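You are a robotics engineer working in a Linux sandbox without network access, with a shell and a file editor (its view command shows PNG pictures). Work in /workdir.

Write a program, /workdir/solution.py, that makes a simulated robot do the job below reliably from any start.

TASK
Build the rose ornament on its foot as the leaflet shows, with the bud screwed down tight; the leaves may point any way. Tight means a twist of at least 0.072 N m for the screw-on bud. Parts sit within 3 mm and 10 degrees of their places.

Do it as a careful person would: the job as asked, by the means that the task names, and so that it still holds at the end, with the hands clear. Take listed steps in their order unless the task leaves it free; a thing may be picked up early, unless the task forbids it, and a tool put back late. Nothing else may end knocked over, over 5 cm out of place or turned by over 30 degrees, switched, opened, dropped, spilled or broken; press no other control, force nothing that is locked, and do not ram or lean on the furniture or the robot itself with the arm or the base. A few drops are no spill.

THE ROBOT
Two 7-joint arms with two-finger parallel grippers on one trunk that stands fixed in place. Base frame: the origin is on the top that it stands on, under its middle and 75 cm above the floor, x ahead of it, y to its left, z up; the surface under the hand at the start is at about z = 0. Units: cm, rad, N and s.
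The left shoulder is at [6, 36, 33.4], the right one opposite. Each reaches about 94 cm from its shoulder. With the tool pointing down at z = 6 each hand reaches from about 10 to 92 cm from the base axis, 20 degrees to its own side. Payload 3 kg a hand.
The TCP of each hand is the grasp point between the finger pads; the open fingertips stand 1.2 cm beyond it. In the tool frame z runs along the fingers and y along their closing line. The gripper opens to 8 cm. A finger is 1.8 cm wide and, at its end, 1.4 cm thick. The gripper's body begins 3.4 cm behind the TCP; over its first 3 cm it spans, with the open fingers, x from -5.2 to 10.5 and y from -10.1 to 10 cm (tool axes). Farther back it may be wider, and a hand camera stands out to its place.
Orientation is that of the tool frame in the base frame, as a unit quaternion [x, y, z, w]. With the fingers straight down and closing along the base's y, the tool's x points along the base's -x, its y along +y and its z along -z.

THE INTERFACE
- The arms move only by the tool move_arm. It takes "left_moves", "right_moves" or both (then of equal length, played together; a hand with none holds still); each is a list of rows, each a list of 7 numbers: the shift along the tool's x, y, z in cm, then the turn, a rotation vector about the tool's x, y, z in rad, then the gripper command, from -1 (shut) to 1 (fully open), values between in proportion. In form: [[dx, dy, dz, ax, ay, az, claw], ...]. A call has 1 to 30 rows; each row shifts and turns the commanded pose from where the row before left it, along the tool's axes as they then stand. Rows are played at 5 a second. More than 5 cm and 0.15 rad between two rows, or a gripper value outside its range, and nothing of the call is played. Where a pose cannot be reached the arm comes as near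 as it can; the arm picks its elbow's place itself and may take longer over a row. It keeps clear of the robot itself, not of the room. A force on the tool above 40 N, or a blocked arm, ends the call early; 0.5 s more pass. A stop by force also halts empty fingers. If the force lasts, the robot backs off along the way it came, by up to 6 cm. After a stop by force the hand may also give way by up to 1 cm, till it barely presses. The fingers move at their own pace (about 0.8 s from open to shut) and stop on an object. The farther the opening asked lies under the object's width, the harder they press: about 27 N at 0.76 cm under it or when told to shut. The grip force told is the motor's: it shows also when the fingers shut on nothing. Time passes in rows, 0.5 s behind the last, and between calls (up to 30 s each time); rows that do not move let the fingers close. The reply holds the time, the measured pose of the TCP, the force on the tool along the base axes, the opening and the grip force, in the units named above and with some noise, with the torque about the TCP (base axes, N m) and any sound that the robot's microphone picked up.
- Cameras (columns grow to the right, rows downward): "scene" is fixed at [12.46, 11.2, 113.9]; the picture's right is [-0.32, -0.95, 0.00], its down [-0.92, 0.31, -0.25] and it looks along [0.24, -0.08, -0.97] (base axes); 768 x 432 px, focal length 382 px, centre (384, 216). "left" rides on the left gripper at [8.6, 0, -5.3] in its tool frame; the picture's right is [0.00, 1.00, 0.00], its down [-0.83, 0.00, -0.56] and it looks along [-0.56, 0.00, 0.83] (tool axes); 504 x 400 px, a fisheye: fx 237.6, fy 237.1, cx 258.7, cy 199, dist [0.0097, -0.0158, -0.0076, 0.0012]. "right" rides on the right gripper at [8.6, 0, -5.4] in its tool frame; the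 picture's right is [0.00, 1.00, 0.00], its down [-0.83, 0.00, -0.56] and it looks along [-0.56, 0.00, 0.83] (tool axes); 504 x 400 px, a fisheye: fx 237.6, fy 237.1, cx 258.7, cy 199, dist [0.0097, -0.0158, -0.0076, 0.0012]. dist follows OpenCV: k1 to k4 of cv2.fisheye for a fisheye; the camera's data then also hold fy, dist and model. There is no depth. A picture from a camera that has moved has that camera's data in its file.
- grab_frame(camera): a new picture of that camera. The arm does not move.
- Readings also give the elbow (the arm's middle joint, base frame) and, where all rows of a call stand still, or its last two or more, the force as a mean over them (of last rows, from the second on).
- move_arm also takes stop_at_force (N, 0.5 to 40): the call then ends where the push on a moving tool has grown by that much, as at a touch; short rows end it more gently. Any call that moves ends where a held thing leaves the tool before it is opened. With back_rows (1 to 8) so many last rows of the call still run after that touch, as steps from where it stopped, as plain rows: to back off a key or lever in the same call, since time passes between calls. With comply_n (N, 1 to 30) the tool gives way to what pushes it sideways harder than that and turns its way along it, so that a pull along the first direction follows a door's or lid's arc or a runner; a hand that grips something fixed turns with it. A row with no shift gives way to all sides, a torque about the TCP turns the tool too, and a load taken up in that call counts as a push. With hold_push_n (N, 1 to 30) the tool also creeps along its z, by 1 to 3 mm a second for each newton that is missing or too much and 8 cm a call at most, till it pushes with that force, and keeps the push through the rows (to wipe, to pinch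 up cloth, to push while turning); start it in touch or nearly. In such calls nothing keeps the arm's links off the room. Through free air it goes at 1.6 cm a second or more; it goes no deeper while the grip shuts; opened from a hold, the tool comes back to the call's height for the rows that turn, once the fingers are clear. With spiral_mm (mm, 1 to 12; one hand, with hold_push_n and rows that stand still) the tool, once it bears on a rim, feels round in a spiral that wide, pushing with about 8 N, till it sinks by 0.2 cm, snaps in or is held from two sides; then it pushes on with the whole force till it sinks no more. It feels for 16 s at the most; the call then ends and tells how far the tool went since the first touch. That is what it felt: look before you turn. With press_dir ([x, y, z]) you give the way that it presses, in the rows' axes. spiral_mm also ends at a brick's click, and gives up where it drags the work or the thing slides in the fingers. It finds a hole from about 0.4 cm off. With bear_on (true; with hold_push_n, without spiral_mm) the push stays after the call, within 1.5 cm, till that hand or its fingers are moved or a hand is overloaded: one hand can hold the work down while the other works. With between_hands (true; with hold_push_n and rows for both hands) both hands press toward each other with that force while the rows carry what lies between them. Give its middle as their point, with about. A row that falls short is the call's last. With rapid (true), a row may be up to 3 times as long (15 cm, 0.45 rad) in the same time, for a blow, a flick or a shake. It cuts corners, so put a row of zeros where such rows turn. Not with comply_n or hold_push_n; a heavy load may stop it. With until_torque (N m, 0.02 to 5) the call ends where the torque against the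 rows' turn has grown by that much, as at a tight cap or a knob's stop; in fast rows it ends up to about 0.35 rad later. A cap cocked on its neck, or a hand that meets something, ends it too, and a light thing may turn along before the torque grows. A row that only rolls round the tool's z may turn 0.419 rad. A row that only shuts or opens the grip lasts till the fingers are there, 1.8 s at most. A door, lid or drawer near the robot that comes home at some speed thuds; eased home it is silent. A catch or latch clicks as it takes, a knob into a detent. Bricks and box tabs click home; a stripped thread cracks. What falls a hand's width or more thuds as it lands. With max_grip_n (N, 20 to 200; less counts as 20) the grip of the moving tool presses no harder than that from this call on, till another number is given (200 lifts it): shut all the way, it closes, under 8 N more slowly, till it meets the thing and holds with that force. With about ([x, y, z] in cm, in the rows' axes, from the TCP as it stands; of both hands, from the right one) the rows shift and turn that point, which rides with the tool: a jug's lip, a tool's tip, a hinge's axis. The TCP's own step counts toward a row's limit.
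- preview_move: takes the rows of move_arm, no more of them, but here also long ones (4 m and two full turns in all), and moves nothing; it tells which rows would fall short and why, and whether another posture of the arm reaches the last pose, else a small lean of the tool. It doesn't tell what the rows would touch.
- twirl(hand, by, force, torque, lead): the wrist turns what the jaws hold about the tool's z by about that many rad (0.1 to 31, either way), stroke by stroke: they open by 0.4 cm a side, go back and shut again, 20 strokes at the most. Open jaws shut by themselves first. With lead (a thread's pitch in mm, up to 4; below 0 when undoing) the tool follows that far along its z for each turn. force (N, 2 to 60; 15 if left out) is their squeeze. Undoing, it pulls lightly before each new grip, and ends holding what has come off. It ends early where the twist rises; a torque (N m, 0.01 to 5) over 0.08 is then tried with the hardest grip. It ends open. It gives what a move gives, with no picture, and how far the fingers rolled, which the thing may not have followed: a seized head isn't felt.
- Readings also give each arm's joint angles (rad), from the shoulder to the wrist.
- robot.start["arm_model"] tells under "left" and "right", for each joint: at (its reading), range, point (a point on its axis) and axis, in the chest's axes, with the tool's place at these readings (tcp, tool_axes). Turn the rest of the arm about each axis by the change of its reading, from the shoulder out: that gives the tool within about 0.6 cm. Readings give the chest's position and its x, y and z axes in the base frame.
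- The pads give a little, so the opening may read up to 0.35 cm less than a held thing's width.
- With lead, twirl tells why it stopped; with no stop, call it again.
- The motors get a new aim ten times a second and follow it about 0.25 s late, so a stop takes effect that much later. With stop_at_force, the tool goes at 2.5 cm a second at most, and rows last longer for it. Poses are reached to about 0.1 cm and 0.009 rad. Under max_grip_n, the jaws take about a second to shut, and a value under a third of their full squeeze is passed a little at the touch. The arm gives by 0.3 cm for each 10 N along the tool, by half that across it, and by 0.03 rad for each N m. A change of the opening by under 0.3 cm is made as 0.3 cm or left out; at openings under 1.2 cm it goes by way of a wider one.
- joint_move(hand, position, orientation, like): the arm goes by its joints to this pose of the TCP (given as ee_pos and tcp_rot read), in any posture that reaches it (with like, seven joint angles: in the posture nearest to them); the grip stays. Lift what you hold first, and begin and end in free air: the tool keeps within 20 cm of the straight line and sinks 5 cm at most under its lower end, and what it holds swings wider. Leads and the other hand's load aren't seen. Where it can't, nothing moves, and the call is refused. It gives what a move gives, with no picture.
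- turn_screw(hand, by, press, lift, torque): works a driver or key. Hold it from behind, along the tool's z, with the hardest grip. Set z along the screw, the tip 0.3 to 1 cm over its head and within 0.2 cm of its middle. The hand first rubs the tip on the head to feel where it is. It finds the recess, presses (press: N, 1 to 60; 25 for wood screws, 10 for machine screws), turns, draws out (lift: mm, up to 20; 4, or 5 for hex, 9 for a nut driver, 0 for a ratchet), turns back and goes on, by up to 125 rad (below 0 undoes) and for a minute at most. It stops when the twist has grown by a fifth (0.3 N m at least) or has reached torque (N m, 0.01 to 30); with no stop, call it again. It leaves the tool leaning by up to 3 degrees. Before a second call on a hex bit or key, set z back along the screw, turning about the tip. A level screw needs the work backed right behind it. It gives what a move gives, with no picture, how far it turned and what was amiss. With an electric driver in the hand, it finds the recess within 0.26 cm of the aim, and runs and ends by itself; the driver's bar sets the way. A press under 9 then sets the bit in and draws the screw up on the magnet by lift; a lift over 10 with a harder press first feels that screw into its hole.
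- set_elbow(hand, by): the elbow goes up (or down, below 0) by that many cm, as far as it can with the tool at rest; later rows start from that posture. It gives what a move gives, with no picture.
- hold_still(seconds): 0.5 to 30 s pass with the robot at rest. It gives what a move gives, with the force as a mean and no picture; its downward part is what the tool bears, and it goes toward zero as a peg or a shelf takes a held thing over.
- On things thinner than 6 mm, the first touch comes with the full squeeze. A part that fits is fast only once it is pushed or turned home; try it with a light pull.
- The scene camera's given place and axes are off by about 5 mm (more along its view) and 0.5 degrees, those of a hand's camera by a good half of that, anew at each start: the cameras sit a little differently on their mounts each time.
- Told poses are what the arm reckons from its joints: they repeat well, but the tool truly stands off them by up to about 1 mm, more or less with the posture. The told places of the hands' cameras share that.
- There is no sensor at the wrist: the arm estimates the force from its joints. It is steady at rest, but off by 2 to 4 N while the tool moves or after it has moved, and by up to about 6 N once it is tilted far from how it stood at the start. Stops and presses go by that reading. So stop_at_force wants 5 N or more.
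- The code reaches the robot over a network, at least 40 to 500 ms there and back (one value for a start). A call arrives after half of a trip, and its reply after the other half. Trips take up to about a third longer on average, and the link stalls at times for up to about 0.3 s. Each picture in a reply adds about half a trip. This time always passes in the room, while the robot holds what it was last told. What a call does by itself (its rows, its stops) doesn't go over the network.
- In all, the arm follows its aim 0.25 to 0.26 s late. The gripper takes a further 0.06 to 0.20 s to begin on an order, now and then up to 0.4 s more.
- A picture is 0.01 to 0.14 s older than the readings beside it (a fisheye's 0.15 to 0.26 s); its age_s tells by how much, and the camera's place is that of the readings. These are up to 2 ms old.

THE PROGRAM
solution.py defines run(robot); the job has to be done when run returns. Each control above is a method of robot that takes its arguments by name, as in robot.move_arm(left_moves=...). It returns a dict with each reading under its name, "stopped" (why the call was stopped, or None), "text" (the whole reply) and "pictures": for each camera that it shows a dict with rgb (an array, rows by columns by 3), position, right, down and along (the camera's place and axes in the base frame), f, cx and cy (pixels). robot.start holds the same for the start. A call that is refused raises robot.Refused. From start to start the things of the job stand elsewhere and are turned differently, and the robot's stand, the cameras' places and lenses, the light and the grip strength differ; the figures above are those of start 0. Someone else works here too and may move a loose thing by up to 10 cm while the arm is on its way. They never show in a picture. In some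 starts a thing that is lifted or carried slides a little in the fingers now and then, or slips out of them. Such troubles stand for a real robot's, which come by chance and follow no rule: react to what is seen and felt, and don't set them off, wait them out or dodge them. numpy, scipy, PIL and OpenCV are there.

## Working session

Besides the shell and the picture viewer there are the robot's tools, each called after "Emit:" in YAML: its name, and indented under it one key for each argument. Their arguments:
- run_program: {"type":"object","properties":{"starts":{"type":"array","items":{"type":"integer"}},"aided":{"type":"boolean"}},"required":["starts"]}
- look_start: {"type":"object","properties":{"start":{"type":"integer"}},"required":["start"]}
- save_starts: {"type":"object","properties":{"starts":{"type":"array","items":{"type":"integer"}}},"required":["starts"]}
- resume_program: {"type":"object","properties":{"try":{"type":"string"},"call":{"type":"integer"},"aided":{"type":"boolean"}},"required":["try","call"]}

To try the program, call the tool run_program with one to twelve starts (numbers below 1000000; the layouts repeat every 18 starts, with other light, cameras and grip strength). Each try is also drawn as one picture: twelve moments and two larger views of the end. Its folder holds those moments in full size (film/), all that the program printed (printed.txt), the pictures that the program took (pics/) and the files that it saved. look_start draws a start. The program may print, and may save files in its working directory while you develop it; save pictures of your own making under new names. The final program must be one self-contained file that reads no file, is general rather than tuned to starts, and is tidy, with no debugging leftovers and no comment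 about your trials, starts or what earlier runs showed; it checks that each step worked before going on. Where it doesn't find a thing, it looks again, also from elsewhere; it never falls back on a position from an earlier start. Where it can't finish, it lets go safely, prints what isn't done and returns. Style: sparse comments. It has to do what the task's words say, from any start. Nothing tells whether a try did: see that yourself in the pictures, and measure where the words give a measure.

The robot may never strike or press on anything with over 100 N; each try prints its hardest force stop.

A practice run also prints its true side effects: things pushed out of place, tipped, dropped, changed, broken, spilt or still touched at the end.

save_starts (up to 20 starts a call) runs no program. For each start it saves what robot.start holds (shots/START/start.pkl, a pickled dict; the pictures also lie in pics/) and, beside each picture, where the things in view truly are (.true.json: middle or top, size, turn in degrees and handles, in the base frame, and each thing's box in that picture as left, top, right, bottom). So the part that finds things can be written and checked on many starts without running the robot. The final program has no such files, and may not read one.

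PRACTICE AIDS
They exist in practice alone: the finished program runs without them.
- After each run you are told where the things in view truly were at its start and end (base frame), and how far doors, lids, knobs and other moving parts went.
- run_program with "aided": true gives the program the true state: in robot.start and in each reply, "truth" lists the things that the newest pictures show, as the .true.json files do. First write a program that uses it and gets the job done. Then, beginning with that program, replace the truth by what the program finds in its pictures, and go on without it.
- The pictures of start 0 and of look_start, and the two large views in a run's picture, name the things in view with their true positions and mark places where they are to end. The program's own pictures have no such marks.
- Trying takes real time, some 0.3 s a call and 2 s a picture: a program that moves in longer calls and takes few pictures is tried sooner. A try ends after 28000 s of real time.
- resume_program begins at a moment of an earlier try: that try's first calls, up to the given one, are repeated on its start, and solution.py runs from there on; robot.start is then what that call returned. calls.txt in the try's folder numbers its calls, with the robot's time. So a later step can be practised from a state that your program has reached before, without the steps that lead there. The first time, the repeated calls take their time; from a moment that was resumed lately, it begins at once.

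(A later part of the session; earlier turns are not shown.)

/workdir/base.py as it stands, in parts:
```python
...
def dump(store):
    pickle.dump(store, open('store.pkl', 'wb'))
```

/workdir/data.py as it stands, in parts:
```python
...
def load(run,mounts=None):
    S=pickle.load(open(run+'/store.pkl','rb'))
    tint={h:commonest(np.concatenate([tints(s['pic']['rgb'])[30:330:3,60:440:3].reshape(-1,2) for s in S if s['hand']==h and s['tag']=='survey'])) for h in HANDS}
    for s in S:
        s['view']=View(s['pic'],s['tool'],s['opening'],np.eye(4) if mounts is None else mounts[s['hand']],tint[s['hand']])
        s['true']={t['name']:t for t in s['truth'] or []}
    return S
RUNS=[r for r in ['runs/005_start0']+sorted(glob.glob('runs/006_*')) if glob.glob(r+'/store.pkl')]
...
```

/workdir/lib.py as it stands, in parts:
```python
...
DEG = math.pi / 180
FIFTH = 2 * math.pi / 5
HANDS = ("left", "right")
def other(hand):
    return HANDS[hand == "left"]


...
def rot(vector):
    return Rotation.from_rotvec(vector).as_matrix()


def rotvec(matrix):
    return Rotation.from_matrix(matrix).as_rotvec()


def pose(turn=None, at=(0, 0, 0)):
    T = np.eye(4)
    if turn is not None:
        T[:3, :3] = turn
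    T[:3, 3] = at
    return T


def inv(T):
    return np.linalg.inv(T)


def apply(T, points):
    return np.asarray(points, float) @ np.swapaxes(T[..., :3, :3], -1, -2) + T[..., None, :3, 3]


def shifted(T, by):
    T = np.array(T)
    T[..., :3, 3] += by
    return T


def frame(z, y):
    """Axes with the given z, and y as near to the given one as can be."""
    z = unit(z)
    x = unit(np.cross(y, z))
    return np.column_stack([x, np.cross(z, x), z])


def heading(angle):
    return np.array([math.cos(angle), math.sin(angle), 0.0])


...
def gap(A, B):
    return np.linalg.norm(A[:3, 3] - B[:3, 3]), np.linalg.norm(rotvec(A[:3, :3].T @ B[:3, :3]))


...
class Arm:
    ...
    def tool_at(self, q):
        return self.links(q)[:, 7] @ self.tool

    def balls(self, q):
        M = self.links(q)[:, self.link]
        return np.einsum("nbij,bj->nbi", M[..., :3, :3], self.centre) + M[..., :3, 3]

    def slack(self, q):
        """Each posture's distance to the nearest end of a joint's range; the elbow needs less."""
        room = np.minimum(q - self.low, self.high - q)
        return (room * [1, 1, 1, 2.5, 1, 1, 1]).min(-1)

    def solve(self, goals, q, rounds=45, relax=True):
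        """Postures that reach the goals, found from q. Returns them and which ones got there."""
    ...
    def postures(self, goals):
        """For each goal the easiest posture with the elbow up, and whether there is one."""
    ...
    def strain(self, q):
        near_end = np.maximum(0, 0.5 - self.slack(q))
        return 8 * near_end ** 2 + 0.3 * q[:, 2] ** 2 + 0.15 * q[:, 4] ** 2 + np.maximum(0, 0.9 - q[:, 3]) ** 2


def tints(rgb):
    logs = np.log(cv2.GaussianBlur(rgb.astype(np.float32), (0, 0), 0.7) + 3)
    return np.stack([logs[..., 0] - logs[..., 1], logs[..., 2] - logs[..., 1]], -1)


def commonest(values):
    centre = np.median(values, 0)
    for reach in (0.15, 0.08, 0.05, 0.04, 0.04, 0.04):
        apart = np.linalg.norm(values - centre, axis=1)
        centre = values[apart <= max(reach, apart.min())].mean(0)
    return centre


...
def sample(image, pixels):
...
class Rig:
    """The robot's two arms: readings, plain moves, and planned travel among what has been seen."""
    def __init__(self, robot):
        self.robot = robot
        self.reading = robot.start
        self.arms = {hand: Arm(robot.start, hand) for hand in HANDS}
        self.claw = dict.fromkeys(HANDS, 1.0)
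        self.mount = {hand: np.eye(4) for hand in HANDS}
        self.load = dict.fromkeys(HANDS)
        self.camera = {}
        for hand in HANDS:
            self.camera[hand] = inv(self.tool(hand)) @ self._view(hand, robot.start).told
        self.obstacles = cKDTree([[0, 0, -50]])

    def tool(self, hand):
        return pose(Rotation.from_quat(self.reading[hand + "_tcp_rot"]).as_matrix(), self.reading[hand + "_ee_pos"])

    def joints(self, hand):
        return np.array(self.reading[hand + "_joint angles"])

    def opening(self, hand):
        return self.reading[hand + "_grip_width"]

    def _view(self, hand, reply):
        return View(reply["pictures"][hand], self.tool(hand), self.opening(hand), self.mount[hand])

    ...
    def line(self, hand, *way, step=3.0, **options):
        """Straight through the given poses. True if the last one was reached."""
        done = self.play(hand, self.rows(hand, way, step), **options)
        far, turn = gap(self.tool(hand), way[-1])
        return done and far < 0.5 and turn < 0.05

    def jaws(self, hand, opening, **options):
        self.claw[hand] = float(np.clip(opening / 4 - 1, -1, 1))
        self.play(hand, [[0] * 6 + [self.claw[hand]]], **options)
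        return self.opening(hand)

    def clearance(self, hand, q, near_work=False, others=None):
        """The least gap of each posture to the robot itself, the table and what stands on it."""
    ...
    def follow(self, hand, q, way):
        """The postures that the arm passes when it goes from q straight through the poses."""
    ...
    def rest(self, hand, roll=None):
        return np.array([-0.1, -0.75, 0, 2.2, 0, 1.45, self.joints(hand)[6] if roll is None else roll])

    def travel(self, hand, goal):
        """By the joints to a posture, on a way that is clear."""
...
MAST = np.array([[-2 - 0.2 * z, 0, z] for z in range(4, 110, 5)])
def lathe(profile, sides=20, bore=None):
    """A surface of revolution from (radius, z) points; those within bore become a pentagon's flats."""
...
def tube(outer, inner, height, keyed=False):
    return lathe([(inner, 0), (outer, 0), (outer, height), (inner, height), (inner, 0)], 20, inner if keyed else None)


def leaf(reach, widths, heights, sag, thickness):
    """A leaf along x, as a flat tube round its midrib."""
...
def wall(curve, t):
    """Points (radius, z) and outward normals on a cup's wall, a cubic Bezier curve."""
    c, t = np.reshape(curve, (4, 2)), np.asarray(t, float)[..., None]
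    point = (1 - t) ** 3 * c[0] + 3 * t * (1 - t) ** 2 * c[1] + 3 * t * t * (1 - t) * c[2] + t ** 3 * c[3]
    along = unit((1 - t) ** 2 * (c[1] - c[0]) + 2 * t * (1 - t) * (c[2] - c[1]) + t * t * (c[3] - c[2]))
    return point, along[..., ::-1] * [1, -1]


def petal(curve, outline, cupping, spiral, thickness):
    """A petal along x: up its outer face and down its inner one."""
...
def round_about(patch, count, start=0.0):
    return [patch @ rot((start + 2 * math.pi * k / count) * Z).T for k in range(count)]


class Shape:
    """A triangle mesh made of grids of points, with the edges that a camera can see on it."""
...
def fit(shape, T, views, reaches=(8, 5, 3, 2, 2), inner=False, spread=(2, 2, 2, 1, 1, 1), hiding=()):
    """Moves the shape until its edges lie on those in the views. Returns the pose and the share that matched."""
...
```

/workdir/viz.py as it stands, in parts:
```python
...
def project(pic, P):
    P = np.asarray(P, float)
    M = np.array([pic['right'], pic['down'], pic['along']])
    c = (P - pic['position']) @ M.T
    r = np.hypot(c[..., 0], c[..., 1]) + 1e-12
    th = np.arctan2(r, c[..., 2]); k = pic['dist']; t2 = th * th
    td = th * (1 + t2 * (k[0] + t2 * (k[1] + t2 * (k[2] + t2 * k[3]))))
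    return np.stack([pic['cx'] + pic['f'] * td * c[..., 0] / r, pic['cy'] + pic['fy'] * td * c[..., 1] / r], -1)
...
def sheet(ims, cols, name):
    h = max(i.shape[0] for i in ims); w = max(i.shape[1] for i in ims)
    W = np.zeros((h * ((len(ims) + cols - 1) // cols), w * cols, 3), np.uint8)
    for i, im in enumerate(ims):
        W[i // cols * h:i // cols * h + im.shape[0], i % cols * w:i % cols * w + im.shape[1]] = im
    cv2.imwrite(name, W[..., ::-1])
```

```bash
cd /workdir && python3 - <<'E'
s=open('src/d_rig.py').read()
s=s.replace("""        self.camera = {}
        for hand in HANDS:
""","""        self.camera, self.table_tint = {}, {}
        for hand in HANDS:
            self.table_tint[hand] = commonest(tints(robot.start["pictures"][hand]["rgb"])[30:330:3, 60:440:3].reshape(-1, 2))
""")
s=s.replace("self.opening(hand), self.mount[hand])","self.opening(hand), self.mount[hand], self.table_tint[hand])")
open('src/d_rig.py','w').write(s)
E
cat > src/g_parts.py <<'E'


def cup_shape(curve, phase):
    petals = round_about(petal(curve, (0.97, 0.895, 0.79, 0.7), 0.0, 0.145, 0.24), 5, phase)
    return Shape([tube(1.47, 0.665, 1.19, True)] + petals, "pink", 5)


WALLS = {"large cup": (1.1, 0.15, 5.17, -0.18, 4.52, 2.96, 5.99, 4.47),
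         "medium cup": (1.1, 0.15, 4.04, 0.04, 3.19, 2.66, 4.44, 4.36),
         "small cup": (1.1, 0.15, 2.85, -0.04, 2.31, 2.28, 2.94, 4.05)}
SHAPES = {
    "long sleeve": Shape([tube(1.14, 0.845, 3.96)], "green"),
    "leaf collar": Shape([tube(1.3, 0.84, 1.75)] + round_about(leaf(
        (1.0, 6.79), (0.09, 0.84, 1.4, 1.63, 1.5, 1.1, 0.54, 0.02), (0.51, 1.54, 1.94, 1.59), -0.03, 0.23), 2), "green", 2),
    "short sleeve": Shape([tube(1.14, 0.845, 2.46)], "green"),
    "sepal star": Shape([tube(1.56, 0.66, 1.57, True)] + round_about(leaf(
        (1.45, 3.95), (0.12, 0.62, 0.84, 0.75, 0.41, 0.02), (1.05, 1.28, 1.15), -0.05, 0.26), 5, FIFTH / 2), "green", 5),
    "large cup": cup_shape(WALLS["large cup"], 0),
    "medium cup": cup_shape(WALLS["medium cup"], FIFTH / 2),
    "small cup": cup_shape(WALLS["small cup"], 0),
    "bud": Shape([lathe([(0, 1), (0.31, 1), (0.31, 0), (1.19, 0), (1.45, 0.5), (1.53, 1.2), (1.59, 2.2), (1.62, 3.4),
                         (1.6, 4.6), (1.29, 6), (0.72, 6), (0.72, 6.28), (0, 6.28)])], "crimson"),
    "foot": Shape([lathe([(5.56, 0), (5.56, 0.55), (5.34, 1.46), (4.64, 1.86), (2.5, 1.9), (0, 2)], 40)], "white"),
    "stem": Shape([lathe([(0.635, 2.2), (0.635, 15.63), (0, 15.63)], 5, 0.635),
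                   lathe([(0.63, 15.63), (0.35, 16.44), (0.35, 17.44), (0, 17.44)], 12)], None, 5),
}
E
cat > mk.sh <<'E'
cat src/[a-z]_*.py > lib.py
E
sh mk.sh
cat > x_phys.py <<'E'

import pickle, sys
TRUE = {'ornament foot':'foot','long stem sleeve':'long sleeve','leaf collar':'leaf collar','short stem sleeve':'short sleeve','sepal star':'sepal star','large petal cup':'large cup','medium petal cup':'medium cup','small petal cup':'small cup','screw-on bud':'bud'}
DOWN = np.diag([-1., 1, -1])
np.set_printoptions(precision=2, suppress=True, linewidth=200)
class Exp:
    def __init__(s, robot):
        sys.stdout = open('log.txt', 'w', buffering=1)
        s.robot, s.rig, s.S, s.t = robot, Rig(robot), [], {}
        s.note(robot.start.get('truth'))
        m = {'left': np.array([-0.122, -0.133, -0.912, -0.0029, 0.0081, -0.004]), 'right': np.array([0.028, 0.043, 0.299, -0.001, 0, -0.002])}
        s.rig.mount = {h: pose(rot(m[h][3:]), m[h][:3]) for h in HANDS}
        col = lambda x, y, r, h: [[x + a, y + b, z] for a in np.arange(-r, r + .1) for b in np.arange(-r, r + .1) for z in np.arange(0, h + .1) if a * a + b * b <= r * r]
        s.rig.obstacles = cKDTree(col(48, -34.5, 3, 18) + col(25, -57, 12, 10) + col(51, -61, 9, 28) + col(21.7, -1.9, 1, 18) + [[57 + z * 0.73, y, z] for y in range(-3, 40) for z in range(27)])
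    def note(s, truth):
        for t in truth or []:
            if t['name'] in TRUE:
                s.t[TRUE[t['name']]] = t
    def snap(s, hand, tag):
        s.rig.reading = s.robot.hold_still(seconds=0.5)
        r = s.robot.grab_frame(camera=hand)
        v = s.rig._view(hand, r)
        s.S.append(dict(tag=tag, hand=hand, pic=dict(r['pictures'][hand]), tool=v.tool, opening=v.opening, q=s.rig.joints(hand), truth=r.get('truth')))
        s.note(r.get('truth'))
        pickle.dump(s.S, open('store.pkl', 'wb'))
        return v
    def true_pose(s, name):
        t = s.t[name]; sh = SHAPES[name]
        R = rot((t['yaw'] + 18 * (sh.fold == 5)) * DEG * Z)
        c = np.array(t['centre'], float) + rot(t['yaw'] * DEG * Z) @ Y * {'sepal star': 0.38}.get(name, 0)
        return pose(R, [c[0], c[1], t['foot_top_z'][0]])
    def say(s, tag, hand, name=None):
        r = s.rig.reading
        t = s.t.get(name, {})
        print(' ', tag, np.array(r[hand + '_ee_pos']), 'F', r[hand + '_wrist_force'], 'M', r[hand + '_moment'], 'w', r[hand + '_grip_width'], r[hand + '_gripper_force'], r['stopped'], [t.get(k) for k in ('centre', 'yaw', 'tilt', 'foot_top_z')], 't', r['clock'], r.get('sound'))
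    def best(s, hand, sets):
        arm = s.rig.arms[hand]
        sets = np.array(sets)
        q, ok = arm.postures(sets[:, 0])
        passed, good = s.rig.follow(hand, q, [sets[:, i] for i in range(1, sets.shape[1]) for _ in range(2)])
        cost = np.where(ok & good, arm.strain(q) + arm.strain(passed[:, -1]), np.inf)
        cost += 100 * (np.minimum(s.rig.clearance(hand, q, True), s.rig.clearance(hand, passed[:, -1], True)) < 0.5)
        return q, cost
def pinch(name, t=0.87, lean=None):
    p, n = wall(WALLS[name], t)
    a = {'large cup': 27, 'medium cup': 19, 'small cup': 10}[name] * DEG
    z = np.array([-math.sin(a), 0, -math.cos(a)])
    ph = FIFTH / 2 * (name == 'medium cup')
    return [pose(rot((ph + k * FIFTH) * Z)) @ pose(frame(z, sgn * X), [p[0], 0, p[1]]) for k in range(5) for sgn in (1, -1)]
def run(robot):
    e = Exp(robot); rig = e.rig
    rig.travel('right', rig.rest('right')); rig.travel('left', rig.rest('left'))
    around = lambda z, angles: [pose(rot(a * DEG * Z) @ DOWN, [0, 0, z]) for a in angles]
    plan = [('long sleeve', 'right', around(3.9, range(0, 360, 30)), 3.6), ('leaf collar', 'right', around(1.7, (0, 180)), 3.8),
            ('short sleeve', 'right', around(2.4, range(0, 360, 30)), 3.6), ('sepal star', 'right', around(2.5, range(0, 360, 36)), 4.2),
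            ('large cup', 'right', pinch('large cup'), 1.8), ('medium cup', 'right', pinch('medium cup'), 1.6), ('small cup', 'left', pinch('small cup'), 1.4)]
    last = 'right'
    for name, hand, grasps, wide in plan:
        print(name)
        if hand != last:
            rig.travel(last, rig.rest(last))
        last = hand
        sh = SHAPES[name]
        for k in range(2):
            T = e.true_pose(name)
            q, cost = e.best(hand, [[T @ G @ pose(None, [0, 0, -8]), T @ G] for G in grasps])
            i = cost.argmin(); G = grasps[i]
            print('  grasp', i, cost[i], q[i])
            rig.travel(hand, q[i])
            v = e.snap(hand, 'pre ' + name)
            if gap(T, e.true_pose(name))[0] < 0.3:
                break
        T, sc = fit(sh, T, [v], inner=True, spread=(1, 1, 0.01, 0.003, 0.003, 0.2 if sh.fold else 1e-4))
        print('  fit', T[:3, 3], e.true_pose(name)[:3, 3], gap(T, e.true_pose(name)), sc)
        rig.jaws(hand, wide)
        rig.line(hand, T @ G @ pose(None, [0, 0, -2]))
        rig.line(hand, T @ G, step=0.5, stop_at_force=6)
        e.snap(hand, 'at ' + name); e.say('at', hand, name)
        rig.jaws(hand, 0, max_grip_n=20)
        e.snap(hand, 'shut ' + name); e.say('shut', hand, name)
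        rig.line(hand, shifted(rig.tool(hand), 3 * Z), shifted(rig.tool(hand), 10 * Z))
        v = e.snap(hand, 'held ' + name); e.say('held', hand, name)
        U, sc = fit(sh, rig.tool(hand) @ inv(G), [v], inner=True, spread=(1, 1, 1, .2, .2, 0.2 if sh.fold else 1e-4))
        G2 = inv(U) @ rig.tool(hand)
        print('  in hand', U[:3, 3], U[:3, 2], (inv(G2) @ G)[:3, 3], rotvec((inv(G2) @ G)[:3, :3]) / DEG, sc)
        if 'cup' in name:
            G = G2
        f = e.t['foot']
        foot = pose(rot((f['yaw'] + 18) * DEG * Z), [*f['centre'][:2], 0])
        goals = [foot @ pose(rot(k * FIFTH * Z)) for k in range(5)]
        seat = {'long sleeve': 2.4, 'leaf collar': 6.4, 'short sleeve': 8.2, 'sepal star': 10.7, 'large cup': 12.3, 'medium cup': 13.5, 'small cup': 14.7}[name]
        low = max(seat, 14.5 - G[2, 3]) if 'cup' not in name else seat - 0.5
        q, cost = e.best(hand, [[shifted(g, 19 * Z) @ G, shifted(g, low * Z) @ G] for g in goals])
        i = cost.argmin(); g = goals[i]
        print('  place', i, cost[i], q[i])
        rig.line(hand, shifted(rig.tool(hand), (24 - rig.tool(hand)[2, 3]) * Z))
        rig.travel(hand, q[i])
        e.snap(hand, 'over ' + name); e.say('over', hand, name)
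        for z in (16.6, 15.2, low):
            ok = rig.line(hand, shifted(g, z * Z) @ G, step=0.4, stop_at_force=6)
            e.say('down raw %.1f' % z, hand)
            e.snap(hand, 'down ' + name); e.say('down %.1f' % z, hand, name)
            if not ok:
                break
        rig.jaws(hand, wide - 0.3)
        print(rig.reading['text'][-300:])
        e.snap(hand, 'open ' + name); e.say('open', hand, name)
        rig.line(hand, rig.tool(hand) @ pose(None, [0, 0, -3]), shifted(rig.tool(hand) @ pose(None, [0, 0, -3]), 7 * Z))
        e.snap(hand, 'done ' + name); e.say('done', hand, name); e.say('foot', hand, 'foot')
        rig.jaws(hand, 8)
E
cat lib.py x_phys.py > solution.py; python3 -c "import solution"
```

```text
(no output)
```

Emit:
run_program:
  starts: [0]
  aided: true

```text
start 0: the program crashed; ended at 9 s after 6 calls; force stops 0; side effects: none; picture: runs/007_start0/film.png
truly, at the start (base frame, cm): ornament foot middle [21.7, -1.9, 8.7], turned 71.0 degrees; long stem sleeve middle [20.0, 24.7, 2.9], turned -90.0 degrees; leaf collar middle [35.8, -14.5, 1.9], turned 8.0 degrees; short stem sleeve middle [31.1, -22.7, 2.2], turned -177.0 degrees; sepal star middle [22.1, 13.6, 1.7], turned -12.0 degrees; large petal cup middle [35.8, 38.7, 3.2], turned -127.0 degrees; medium petal cup middle [35.7, -36.6, 3.1], turned -112.0 degrees; small petal cup middle [33.4, 17.1, 2.9], turned -123.0 degrees; screw-on bud middle [21.5, -15.1, 2.5], turned 1.0 degrees; glue nozzle middle [48.0, -34.5, 16.9], turned to 120.0 degrees (shut 0.0, open 120.0); glue bottle collar middle [48.0, -34.5, 15.0], turned -128.0 degrees; bird house ornament middle [50.9, -60.7, 13.8], turned -144.0 degrees; glue bottle middle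 [48.0, -34.5, 7.8], turned -128.0 degrees; oval sign middle [50.0, -59.5, 9.1], turned -144.0 degrees; orange middle [64.7, -52.6, 10.6], turned -41.0 degrees; orange middle [67.4, -59.1, 16.4], turned -90.0 degrees
truly, at the end (base frame, cm): ornament foot middle [21.7, -1.9, 8.7], turned 71.0 degrees; long stem sleeve middle [20.0, 24.7, 2.9], turned -90.0 degrees; leaf collar middle [35.8, -14.5, 1.9], turned 8.0 degrees; short stem sleeve middle [31.1, -22.7, 2.2], turned -177.0 degrees; sepal star middle [22.1, 13.6, 1.7], turned -12.0 degrees; large petal cup middle [35.8, 38.7, 3.2], turned -127.0 degrees; medium petal cup middle [35.7, -36.6, 3.1], turned -112.0 degrees; small petal cup middle [33.4, 17.1, 2.9], turned -123.0 degrees; screw-on bud middle [21.5, -15.1, 2.5], turned 1.0 degrees; wide three-petal cone middle [43.2, 9.7, 1.8], its own corners [[39.7, 13.0, 1.6], [40.5, 5.7, 0.9], [42.3, 5.7, 3.0], [45.8, 10.3, 0.3]], 49% lying open; narrow three-petal cone middle [42.9, 1.4, 2.7], its own corners [[40.3, 4.3, 0.2], [41.7, -2.4, 0.2], [45.4, -1.4, 0.2], [46.0, 4.1, 0.1]], 67% lying open; flattened three-petal cone middle [50.9, 18.6, 1.2], its own corners [[50.1, 20.8, 0.1], [47.4, 15.8, 0.0], [56.0, 14.2, 0.5], [50.5, 20.8, 0.3]], 62% lying open; wide two-petal cone middle [49.6, -3.6, 1.1], its own corners [[46.6, -2.8, 2.3], [48.6, -6.3, 0.1], [49.7, -7.0, 1.5], [51.4, -2.1, 0.4]], 47% lying open; leaflet middle [66.8, 18.0, 13.3], turned -90.0 degrees; narrow two-petal cone middle [57.2, -6.8, 0.7], its own corners [[54.7, -7.4, 1.5], [54.6, -7.5, 0.9], [57.1, -9.5, 1.1], [58.5, -5.5, 0.4]], 100% lying open; one-petal cone middle [54.1, -10.0, 0.6], its own corners [[52.4, -8.9, 1.3], [52.3, -11.1, 1.1], [55.7, -10.3, 0.2], [55.7, -9.9, 0.2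]], 84% lying open
truly, parts that move: glue nozzle turns from 0 (shut) to 120 (open) degrees: 120 at the start, 120 to 120 on the way, 120 at the end
Traceback (most recent call last):
  File "solution.py", line 435, in travel
    self.reading = self.robot.joint_move(
                   ~~~~~~~~~~~~~~~~~~~~~^
Refused: it found no way there; nothing moved

During handling of the above exception, another exception occurred:

Traceback (most recent call last):
  File "solution.py", line 752, in run
    rig.travel(hand, q[i])
    ~~~~~~~~~~^^^^^^^^^^^^
  File "solution.py", line 439, in travel
    raise Trouble("the %s arm can't go there: %s" % (hand, refusal))
<run_path>.Trouble: the right arm can't go there: it found no way there; nothing moved
```

```bash
cd /workdir && cat runs/007_start0/log.txt; cut -c1-400 runs/007_start0/calls.txt; grep -h -B1 -A1 trouble runs/006_*/log.txt | cut -c1-150 | head -50
```

```text
long sleeve
  grasp 7 4.341733826305288e-09 [ 1.34  0.49 -0.    1.94  0.    0.71 -0.75]
1 1.4 s joint_move
2 3.7 s joint_move
3 5.1 s joint_move
4 7.5 s joint_move
5 9.2 s joint_move
long stem sleeve right views 37
  trouble the right arm can't go there: it found no way there; nothing moved
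   [ 1.34  0.49  0.01  2.03  0.07  0.53 -0.45] 0.04 [0.126 0.005] 49.8
  trouble the right arm can't go there: it found no way there; nothing moved
  trouble the right arm can't go there: it found no way there; nothing moved
  trouble the right arm can't go there: it found no way there; nothing moved
sepal star left views 29
--
long stem sleeve right views 9
  trouble the right arm can't go there: it found no way there; nothing moved
   [1.25 1.14 0.   0.85 0.5  1.35 1.09] 0.01 [0.099 0.006] 55.6
  trouble the right arm can't go there: it found no way there; nothing moved
  trouble the right arm can't go there: it found no way there; nothing moved
  trouble the right arm can't go there: it found no way there; nothing moved
large petal cup left views 29
--
   [1.25 0.86 0.   1.38 0.62 0.98 1.22] 0.02 [0.096 0.003] 50.7
  trouble the right arm can't go there: it found no way there; nothing moved
  trouble the right arm can't go there: it found no way there; nothing moved
  trouble the right arm can't go there: it found no way there; nothing moved
--
long stem sleeve right views 27
  trouble the right arm can't go there: it found no way there; nothing moved
  trouble the right arm can't go there: it found no way there; nothing moved
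  trouble the right arm can't go there: it found no way there; nothing moved
  trouble the right arm can't go there: it found no way there; nothing moved
  trouble the right arm can't go there: it found no way there; nothing moved
   [1.2  0.96 0.   1.2  0.59 1.07 1.24] 0.03 [0.028 0.004] 57.7
--
short stem sleeve left views 28
  trouble the left arm can't go there: it found no way there; nothing moved
   [ 1.27  0.48  0.03  2.33 -0.18 -0.18 -3.06] 0.1 [0.071 0.005] 132.5
--
short stem sleeve left views 16
  trouble the left arm can't go there: it found no way there; nothing moved
  trouble the left arm can't go there: it found no way there; nothing moved
   [ 0.73  0.63  0.51  2.17 -0.62 -0.02 -3.17] 0.06 [0.053 0.002] 145.2
```

```bash
cd /workdir && ls runs/007_start0/film; python3 - <<'E'
import pickle
from lib import *
np.set_printoptions(precision=1,suppress=True)
st=pickle.load(open('shots/0/start.pkl','rb'))
class R: start=st
rig=Rig(R)
a,b=rig.arms['right'],rig.arms['left']
q=np.array([1.34,.49,0,1.94,0,.71,-.75]); r=rig.rest('left')
print(b.tool_at(r)[0][:3,3])
A,B=a.balls(q)[0],b.balls(r)[0]
D=np.linalg.norm(A[:,None]-B,axis=-1)-a.radius[:,None]-b.radius
i,j=np.unravel_index(D.argmin(),D.shape); print(D.min(),A[i],a.link[i],B[j],b.link[j])
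D=np.linalg.norm(A[:,None]-MAST,axis=-1)-a.radius[:,None]-5
i,j=np.unravel_index(D.argmin(),D.shape); print(D.min(),A[i],a.link[i],MAST[j])
print(a.low,a.high)
E
```

```text
00_0s.png
01_0s.png
02_0s.png
03_5s.png
04_5s.png
05_5s.png
06_5s.png
07_5s.png
08_5s.png
09_9s.png
10_9s.png
11_9s.png
[41.  39.5 57. ]
2.6144058157456875 [20.3 24.6 32. ] 7 [ 6.7 29.1 33.4] 1
11.47428882561939 [  5.7 -13.2  57.4] 3 [-12.8   0.   54. ]
[-2.9 -1.7 -2.9  0.1 -2.9 -0.6 -3.6] [2.9 1.7 2.9 3.  2.9 3.1 2.1]
```

View /workdir/runs/007_start0/film.png

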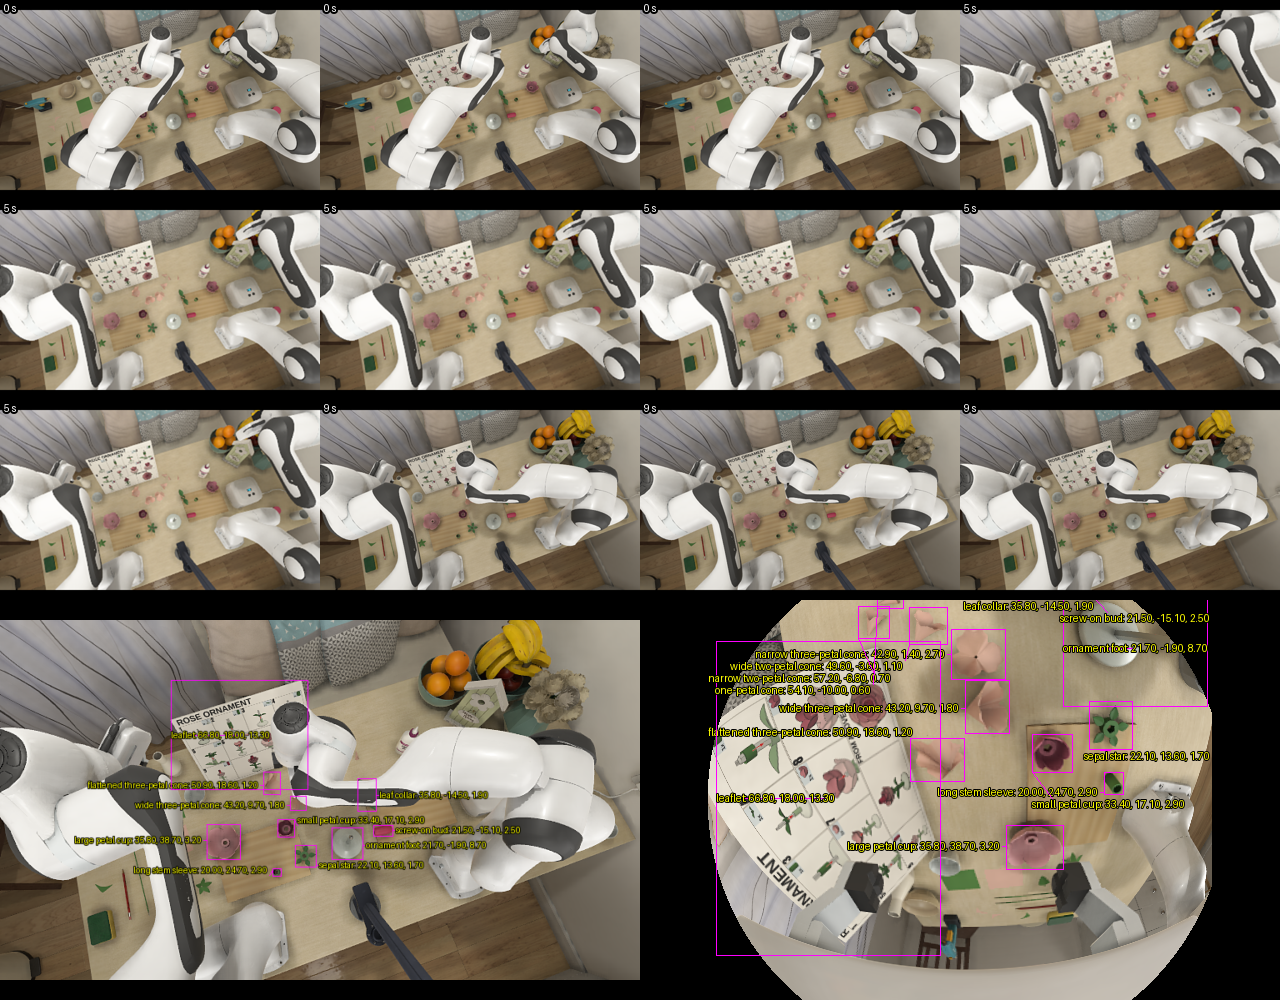

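```bash
cd /workdir && python3 - <<'E'
s=open('x_phys.py').read()
open('x_base.py','w').write(s[:s.index('def run(robot)')])
open('x_phys.py','w').write(s[s.index('def run(robot)'):])
E
cat > x_probe.py <<'E'
def run(robot):
    e = Exp(robot); rig = e.rig
    rig.travel('right', rig.rest('right')); rig.travel('left', rig.rest('left'))
    rng = np.random.default_rng(1)
    def parts(hand, q):
        arm, twin = rig.arms[hand], rig.arms[other(hand)]
        A = arm.balls(q)[0]; out = []
        for sel, B, rb, lb in ((arm.link >= 6, A[arm.link <= 2], arm.radius[arm.link <= 2], arm.link[arm.link <= 2]), (arm.link >= 2, twin.balls(rig.joints(other(hand)))[0], twin.radius, twin.link), (arm.link >= 2, MAST, np.full(len(MAST), 5.), np.arange(len(MAST)))):
            D = np.linalg.norm(A[sel][:, None] - B, axis=-1) - arm.radius[sel][:, None] - rb
            i, j = np.unravel_index(D.argmin(), D.shape)
            out.append('%5.1f b%d/%d' % (D.min(), np.flatnonzero(sel)[i], j))
        return out
    for hand, n in (('right', 45), ('left', 35)):
        arm = rig.arms[hand]
        N = 3000
        P = np.column_stack([rng.uniform(15, 30, N), rng.uniform(15, 42, N), rng.uniform(9, 16, N)])
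        G = np.array([pose(rot(rng.uniform(0, 55) * DEG * heading(rng.uniform(0, 7))) @ rot(rng.uniform(0, 7) * Z) @ DOWN, p) for p in P])
        q, ok = arm.postures(G)
        c = rig.clearance(hand, q)
        pick = np.flatnonzero(ok & (c > 0.3) & (c < 6) & (arm.slack(q) > 0.1))[:n]
        for i in pick:
            home = q[i].copy()
            far = shifted(G[i], [12, 0 if hand == 'left' else -6, 6])
            h, okk = arm.solve(far[None], q[i][None], relax=False)
            try:
                if not okk[0]:
                    continue
                rig.travel(hand, h[0])
            except Trouble as t:
                print('   home', t, parts(hand, h))
                continue
            d = inv(rig.tool(hand)) @ G[i]
            pv = robot.preview_move(**{hand + '_moves': [[*map(float, d[:3, 3]), *map(float, rotvec(d[:3, :3])), 1.0]]})
            try:
                rig.travel(hand, q[i]); r = 'ok  %.2f' % np.abs(rig.joints(hand) - q[i]).max()
            except Trouble as t:
                r = 'NO ' + str(t)[-28:]
            print(hand, r, parts(hand, q[i]), pv['text'][:150] if 'short' in pv['text'] or r[0] == 'N' else '')
        rig.travel(hand, rig.rest(hand))
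E
cat lib.py x_base.py x_probe.py > solution.py; python3 -c "import solution"
```

```text
(no output)
```

Emit:
run_program:
  starts: [0]

```text
start 0: the program ran to its end; ended at 472 s after 310 calls; force stops 0; side effects: none; picture: runs/008_start0/film.png
truly, at the start (base frame, cm): ornament foot middle [21.7, -1.9, 8.7], turned 71.0 degrees; long stem sleeve middle [20.0, 24.7, 2.9], turned -90.0 degrees; leaf collar middle [35.8, -14.5, 1.9], turned 8.0 degrees; short stem sleeve middle [31.1, -22.7, 2.2], turned -177.0 degrees; sepal star middle [22.1, 13.6, 1.7], turned -12.0 degrees; large petal cup middle [35.8, 38.7, 3.2], turned -127.0 degrees; medium petal cup middle [35.7, -36.6, 3.1], turned -112.0 degrees; small petal cup middle [33.4, 17.1, 2.9], turned -123.0 degrees; screw-on bud middle [21.5, -15.1, 2.5], turned 1.0 degrees; glue nozzle middle [48.0, -34.5, 16.9], turned to 120.0 degrees (shut 0.0, open 120.0); glue bottle collar middle [48.0, -34.5, 15.0], turned -128.0 degrees; bird house ornament middle [50.9, -60.7, 13.8], turned -144.0 degrees; glue bottle middle [48.0, -34.5, 7.8], turned -128.0 degrees; oval sign middle [50.0, -59.5, 9.1], turned -144.0 degrees; orange middle [64.7, -52.6, 10.6], turned -41.0 degrees; orange middle [67.4, -59.1, 16.4], turned -90.0 degrees
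truly, at the end (base frame, cm): ornament foot middle [21.7, -1.9, 8.7], turned 71.0 degrees; long stem sleeve middle [20.0, 24.7, 2.9], turned -90.0 degrees; leaf collar middle [35.8, -14.5, 1.9], turned 8.0 degrees; short stem sleeve middle [31.1, -22.7, 2.2], turned -177.0 degrees; sepal star middle [22.1, 13.6, 1.7], turned -12.0 degrees; large petal cup middle [36.1, 38.7, 3.2], turned -133.0 degrees; medium petal cup middle [35.7, -36.6, 3.1], turned -112.0 degrees; small petal cup middle [33.3, 17.4, 2.9], turned -123.0 degrees; screw-on bud middle [21.5, -15.1, 2.5], turned 1.0 degrees; glue nozzle middle [48.0, -34.5, 16.9], turned to 120.0 degrees (shut 0.0, open 120.0); glue bottle collar middle [48.0, -34.5, 15.0], turned -128.0 degrees
truly, parts that move: glue nozzle turns from 0 (shut) to 120 (open) degrees: 120 at the start, 120 to 120 on the way, 120 at the end
```

```bash
cd /workdir && cat runs/008*/log.txt | cut -c1-200 | sort -k1,1 -k2,2 | awk '{print}' | head -90
```

```text
left NO  no way there; nothing moved ['  3.4 b33/2', ' 48.5 b19/8', ' 25.0 b12/12'] left hand would fall short: row 1 (row 1: the arm would meet the robot's body; short by 0.6 cm and 0.0 rad; no clear
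left ok  0.00 ['  5.4 b31/2', ' 49.3 b12/14', ' 26.5 b12/12'] 
left ok  0.01 ['  1.3 b22/6', ' 35.2 b21/8', ' 18.0 b12/12'] 
left ok  0.01 ['  2.1 b22/8', ' 39.1 b25/8', ' 19.8 b29/2'] 
left ok  0.01 ['  3.9 b29/3', ' 48.0 b12/14', ' 23.0 b11/10'] 
left ok  0.01 ['  4.7 b31/2', ' 31.6 b22/8', ' 17.5 b20/5'] 
left ok  0.01 ['  5.5 b31/1', ' 42.4 b20/8', ' 26.3 b12/11'] 
left ok  0.02 [' 10.9 b28/3', ' 21.7 b22/8', ' 10.1 b29/2'] 
left ok  0.02 [' 12.1 b33/1', ' 26.7 b20/8', ' 15.6 b20/4'] 
left ok  0.02 [' 12.4 b31/0', ' 51.7 b12/14', ' 27.9 b9/7'] 
left ok  0.02 [' 13.8 b33/1', ' 32.5 b20/8', ' 22.6 b29/1'] 
left ok  0.02 [' 14.9 b33/1', ' 28.1 b20/8', ' 17.9 b29/2'] 
left ok  0.03 ['  9.6 b33/1', ' 45.9 b19/8', ' 27.9 b9/7'] 
left ok  0.04 [' 10.3 b31/1', ' 37.5 b20/8', ' 25.2 b12/11'] 
left ok  0.05 ['  5.2 b29/3', ' 39.0 b20/8', ' 24.7 b12/12'] 
left ok  0.05 ['  7.0 b31/1', ' 34.2 b20/8', ' 22.0 b20/4'] 
left ok  0.05 [' 11.0 b28/3', ' 19.7 b22/8', '  9.7 b20/6'] 
left ok  0.05 [' 14.0 b29/3', ' 20.4 b22/8', ' 14.0 b20/5'] 
left ok  0.05 [' 16.5 b33/1', ' 26.7 b20/8', ' 18.6 b28/2'] 
left ok  0.06 ['  7.0 b29/2', ' 29.7 b20/8', ' 14.4 b25/2'] 
left ok  0.07 ['  2.2 b22/8', ' 44.0 b21/8', ' 28.2 b12/12'] 
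left ok  0.07 ['  7.4 b29/2', ' 42.0 b20/8', ' 25.9 b12/11'] 
left ok  0.07 [' 10.8 b29/3', ' 20.0 b22/8', '  9.9 b20/5'] 
left ok  0.08 ['  8.9 b28/3', ' 31.0 b22/8', ' 18.8 b20/4'] 
left ok  0.08 [' 11.8 b33/2', ' 16.3 b22/8', '  6.4 b20/5'] 
left ok  0.08 [' 12.8 b31/2', ' 24.9 b20/8', ' 18.8 b28/1'] 
left ok  0.09 ['  6.3 b33/0', ' 31.6 b22/8', ' 17.1 b20/4'] 
left ok  0.10 ['  4.4 b33/0', ' 48.0 b19/8', ' 28.0 b9/7'] 
left ok  0.10 ['  8.4 b29/2', ' 23.7 b22/8', ' 13.2 b20/5'] 
left ok  0.11 [' 12.1 b33/0', ' 26.4 b20/8', ' 14.2 b25/1'] 
left ok  0.14 ['  7.9 b25/2', ' 42.5 b22/8', ' 26.3 b12/11'] 
left ok  0.15 [' 10.1 b29/3', ' 19.0 b22/8', '  7.5 b20/5'] 
left ok  0.15 [' 15.9 b29/3', ' 16.9 b22/8', ' 10.8 b20/5'] 
left ok  0.16 [' 11.5 b28/1', ' 21.2 b22/8', ' 11.9 b20/4'] 
right NO  no way there; nothing moved [' 33.1 b21/10', '  2.7 b29/3', ' 10.6 b14/10'] every row is in reach
right NO  no way there; nothing moved [' 35.5 b21/11', '  3.0 b23/6', ' 11.8 b14/10'] every row is in reach
right NO  no way there; nothing moved [' 35.6 b21/11', '  4.9 b21/6', ' 12.5 b14/9'] every row is in reach
right NO  no way there; nothing moved [' 35.9 b21/11', '  2.6 b28/3', ' 11.7 b14/10'] every row is in reach
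right NO  no way there; nothing moved [' 36.0 b22/11', '  1.5 b28/1', '  6.3 b14/8'] right hand would fall short: row 1 (row 1: the arm would meet the robot's body; short by 1.2 cm and 0.0 rad; no cle
right NO  no way there; nothing moved [' 36.2 b21/11', '  1.7 b29/6', ' 12.0 b14/10'] right hand would fall short: row 1 (row 1: the arm would meet the robot's body; short by 1.4 cm and 0.0 rad; no cl
right NO  no way there; nothing moved [' 36.2 b21/11', '  5.2 b28/3', ' 11.9 b14/9'] every row is in reach
right NO  no way there; nothing moved [' 37.0 b21/11', '  3.4 b29/2', '  9.3 b14/8'] every row is in reach
right NO  no way there; nothing moved [' 37.1 b21/11', '  1.5 b22/6', '  5.7 b14/8'] every row is in reach
right NO  no way there; nothing moved [' 37.2 b21/11', '  3.4 b21/6', '  9.1 b14/9'] every row is in reach
right NO  no way there; nothing moved [' 37.8 b21/11', '  2.5 b21/6', '  8.9 b14/8'] every row is in reach
right NO  no way there; nothing moved [' 38.0 b21/11', '  1.3 b28/3', '  8.4 b14/8'] every row is in reach
right NO  no way there; nothing moved [' 38.2 b21/11', '  1.9 b25/3', ' 16.2 b14/8'] every row is in reach
right NO  no way there; nothing moved [' 38.4 b21/11', '  5.3 b21/6', '  5.0 b14/6'] every row is in reach
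right ok  0.00 [' 35.6 b21/11', '  6.3 b25/3', ' 13.6 b14/10'] 
right ok  0.00 [' 36.9 b21/11', '  2.9 b31/2', ' 12.4 b14/9'] 
right ok  0.01 [' 29.7 b21/9', '  4.7 b23/6', ' 12.8 b22/6'] 
right ok  0.01 [' 30.1 b21/9', '  5.0 b22/6', ' 12.6 b21/4'] 
right ok  0.01 [' 32.9 b22/10', '  9.3 b31/1', ' 12.8 b19/5'] 
right ok  0.01 [' 34.3 b21/11', '  4.9 b22/6', ' 11.6 b14/10'] 
right ok  0.01 [' 38.1 b21/11', '  6.2 b29/2', ' 10.9 b14/8'] 
right ok  0.02 [' 31.7 b21/10', '  5.5 b23/6', ' 14.7 b14/11'] 
right ok  0.02 [' 36.2 b21/11', '  5.6 b29/2', ' 10.3 b14/9'] 
right ok  0.02 [' 36.6 b21/11', '  4.8 b25/3', ' 13.9 b14/9'] 
right ok  0.02 [' 37.7 b21/11', '  6.4 b29/1', '  9.9 b14/8'] 
right ok  0.02 [' 38.4 b21/11', '  6.0 b29/2', ' 10.5 b14/7'] 
right ok  0.02 [' 38.5 b21/11', '  5.8 b28/3', '  9.3 b14/7'] 
right ok  0.02 [' 38.5 b21/11', ' 11.3 b28/3', ' 13.5 b14/7'] 
right ok  0.03 [' 30.3 b21/9', '  4.6 b23/6', ' 11.9 b29/3'] 
right ok  0.03 [' 31.3 b21/10', ' 13.4 b21/6', ' 14.8 b14/10'] 
right ok  0.03 [' 31.5 b21/10', '  5.7 b25/6', ' 14.8 b14/11'] 
right ok  0.03 [' 33.2 b21/10', '  2.3 b22/6', ' 10.7 b14/10'] 
right ok  0.03 [' 33.4 b21/10', ' 10.9 b28/6', ' 14.8 b14/10'] 
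right ok  0.03 [' 34.7 b21/11', '  6.8 b28/6', ' 14.8 b14/10'] 
right ok  0.04 [' 26.4 b22/6', '  6.0 b21/6', '  3.7 b18/6'] 
right ok  0.04 [' 30.8 b21/10', ' 13.7 b28/6', ' 16.6 b14/11'] 
right ok  0.05 [' 32.4 b21/10', '  4.8 b29/6', ' 14.2 b14/10'] 
right ok  0.05 [' 35.4 b21/11', '  8.5 b28/2', ' 12.1 b14/9'] 
right ok  0.06 [' 34.2 b21/11', '  4.3 b28/2', ' 11.8 b14/10'] 
right ok  0.08 [' 34.8 b21/11', '  4.6 b25/2', ' 16.6 b14/9'] 
right ok  0.08 [' 38.4 b21/11', '  4.7 b32/1', ' 11.2 b14/6'] 
right ok  0.10 [' 28.7 b21/8', '  6.8 b32/1', ' 14.7 b21/3'] 
right ok  0.11 [' 28.6 b21/8', ' 16.5 b25/6', ' 22.3 b21/3'] 
right ok  0.14 [' 31.4 b22/11', ' 11.3 b25/6', ' 20.3 b14/10'] 
```

```bash
cd /workdir && cat > t_fing.py <<'E'
from data import *
from viz import sheet
INST,P,MOUNT,OFF=pickle.load(open('ba1.pkl','rb'))
def mountT(m): return pose(rot(m[3:]),m[:3])
ims=[]
for r in RUNS[:6]:
    S=load(r,{h:mountT(MOUNT[r][h]) for h in HANDS})
    for h in HANDS:
        ss=[s for s in S if s['hand']==h]
        v=ss[0]['view']; med=np.median([s['view'].rgb for s in ss],0).astype(np.float32)
        ys=np.linspace(3,8.5,240); zs=np.linspace(-4.5,2.6,310)
        pair=[]
        for sgn in (-1,1):
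            Pt=np.stack(np.broadcast_arrays(0.9,(sgn*ys[::sgn])[None,:],zs[:,None]),-1)
            pair.append(sample(med,v.project(apply(v.tool,Pt.reshape(-1,3)).reshape(Pt.shape))))
        im=np.concatenate(pair,1); im=(255*(im/255).clip(0,1)**0.6).astype(np.uint8)
        for y in (4,5.4):
            k=int((y-3)/5.5*239); im[::4,240+k]=(255,0,0); im[::4,239-k]=(255,0,0)
        for z in (1.2,0,-3.4):
            im[int((z+4.5)/7.1*309),::4]=(255,0,0)
        ims.append(im)
sheet(ims,4,'m0.png')
E
python3 t_fing.py
```

```text
(no output)
```

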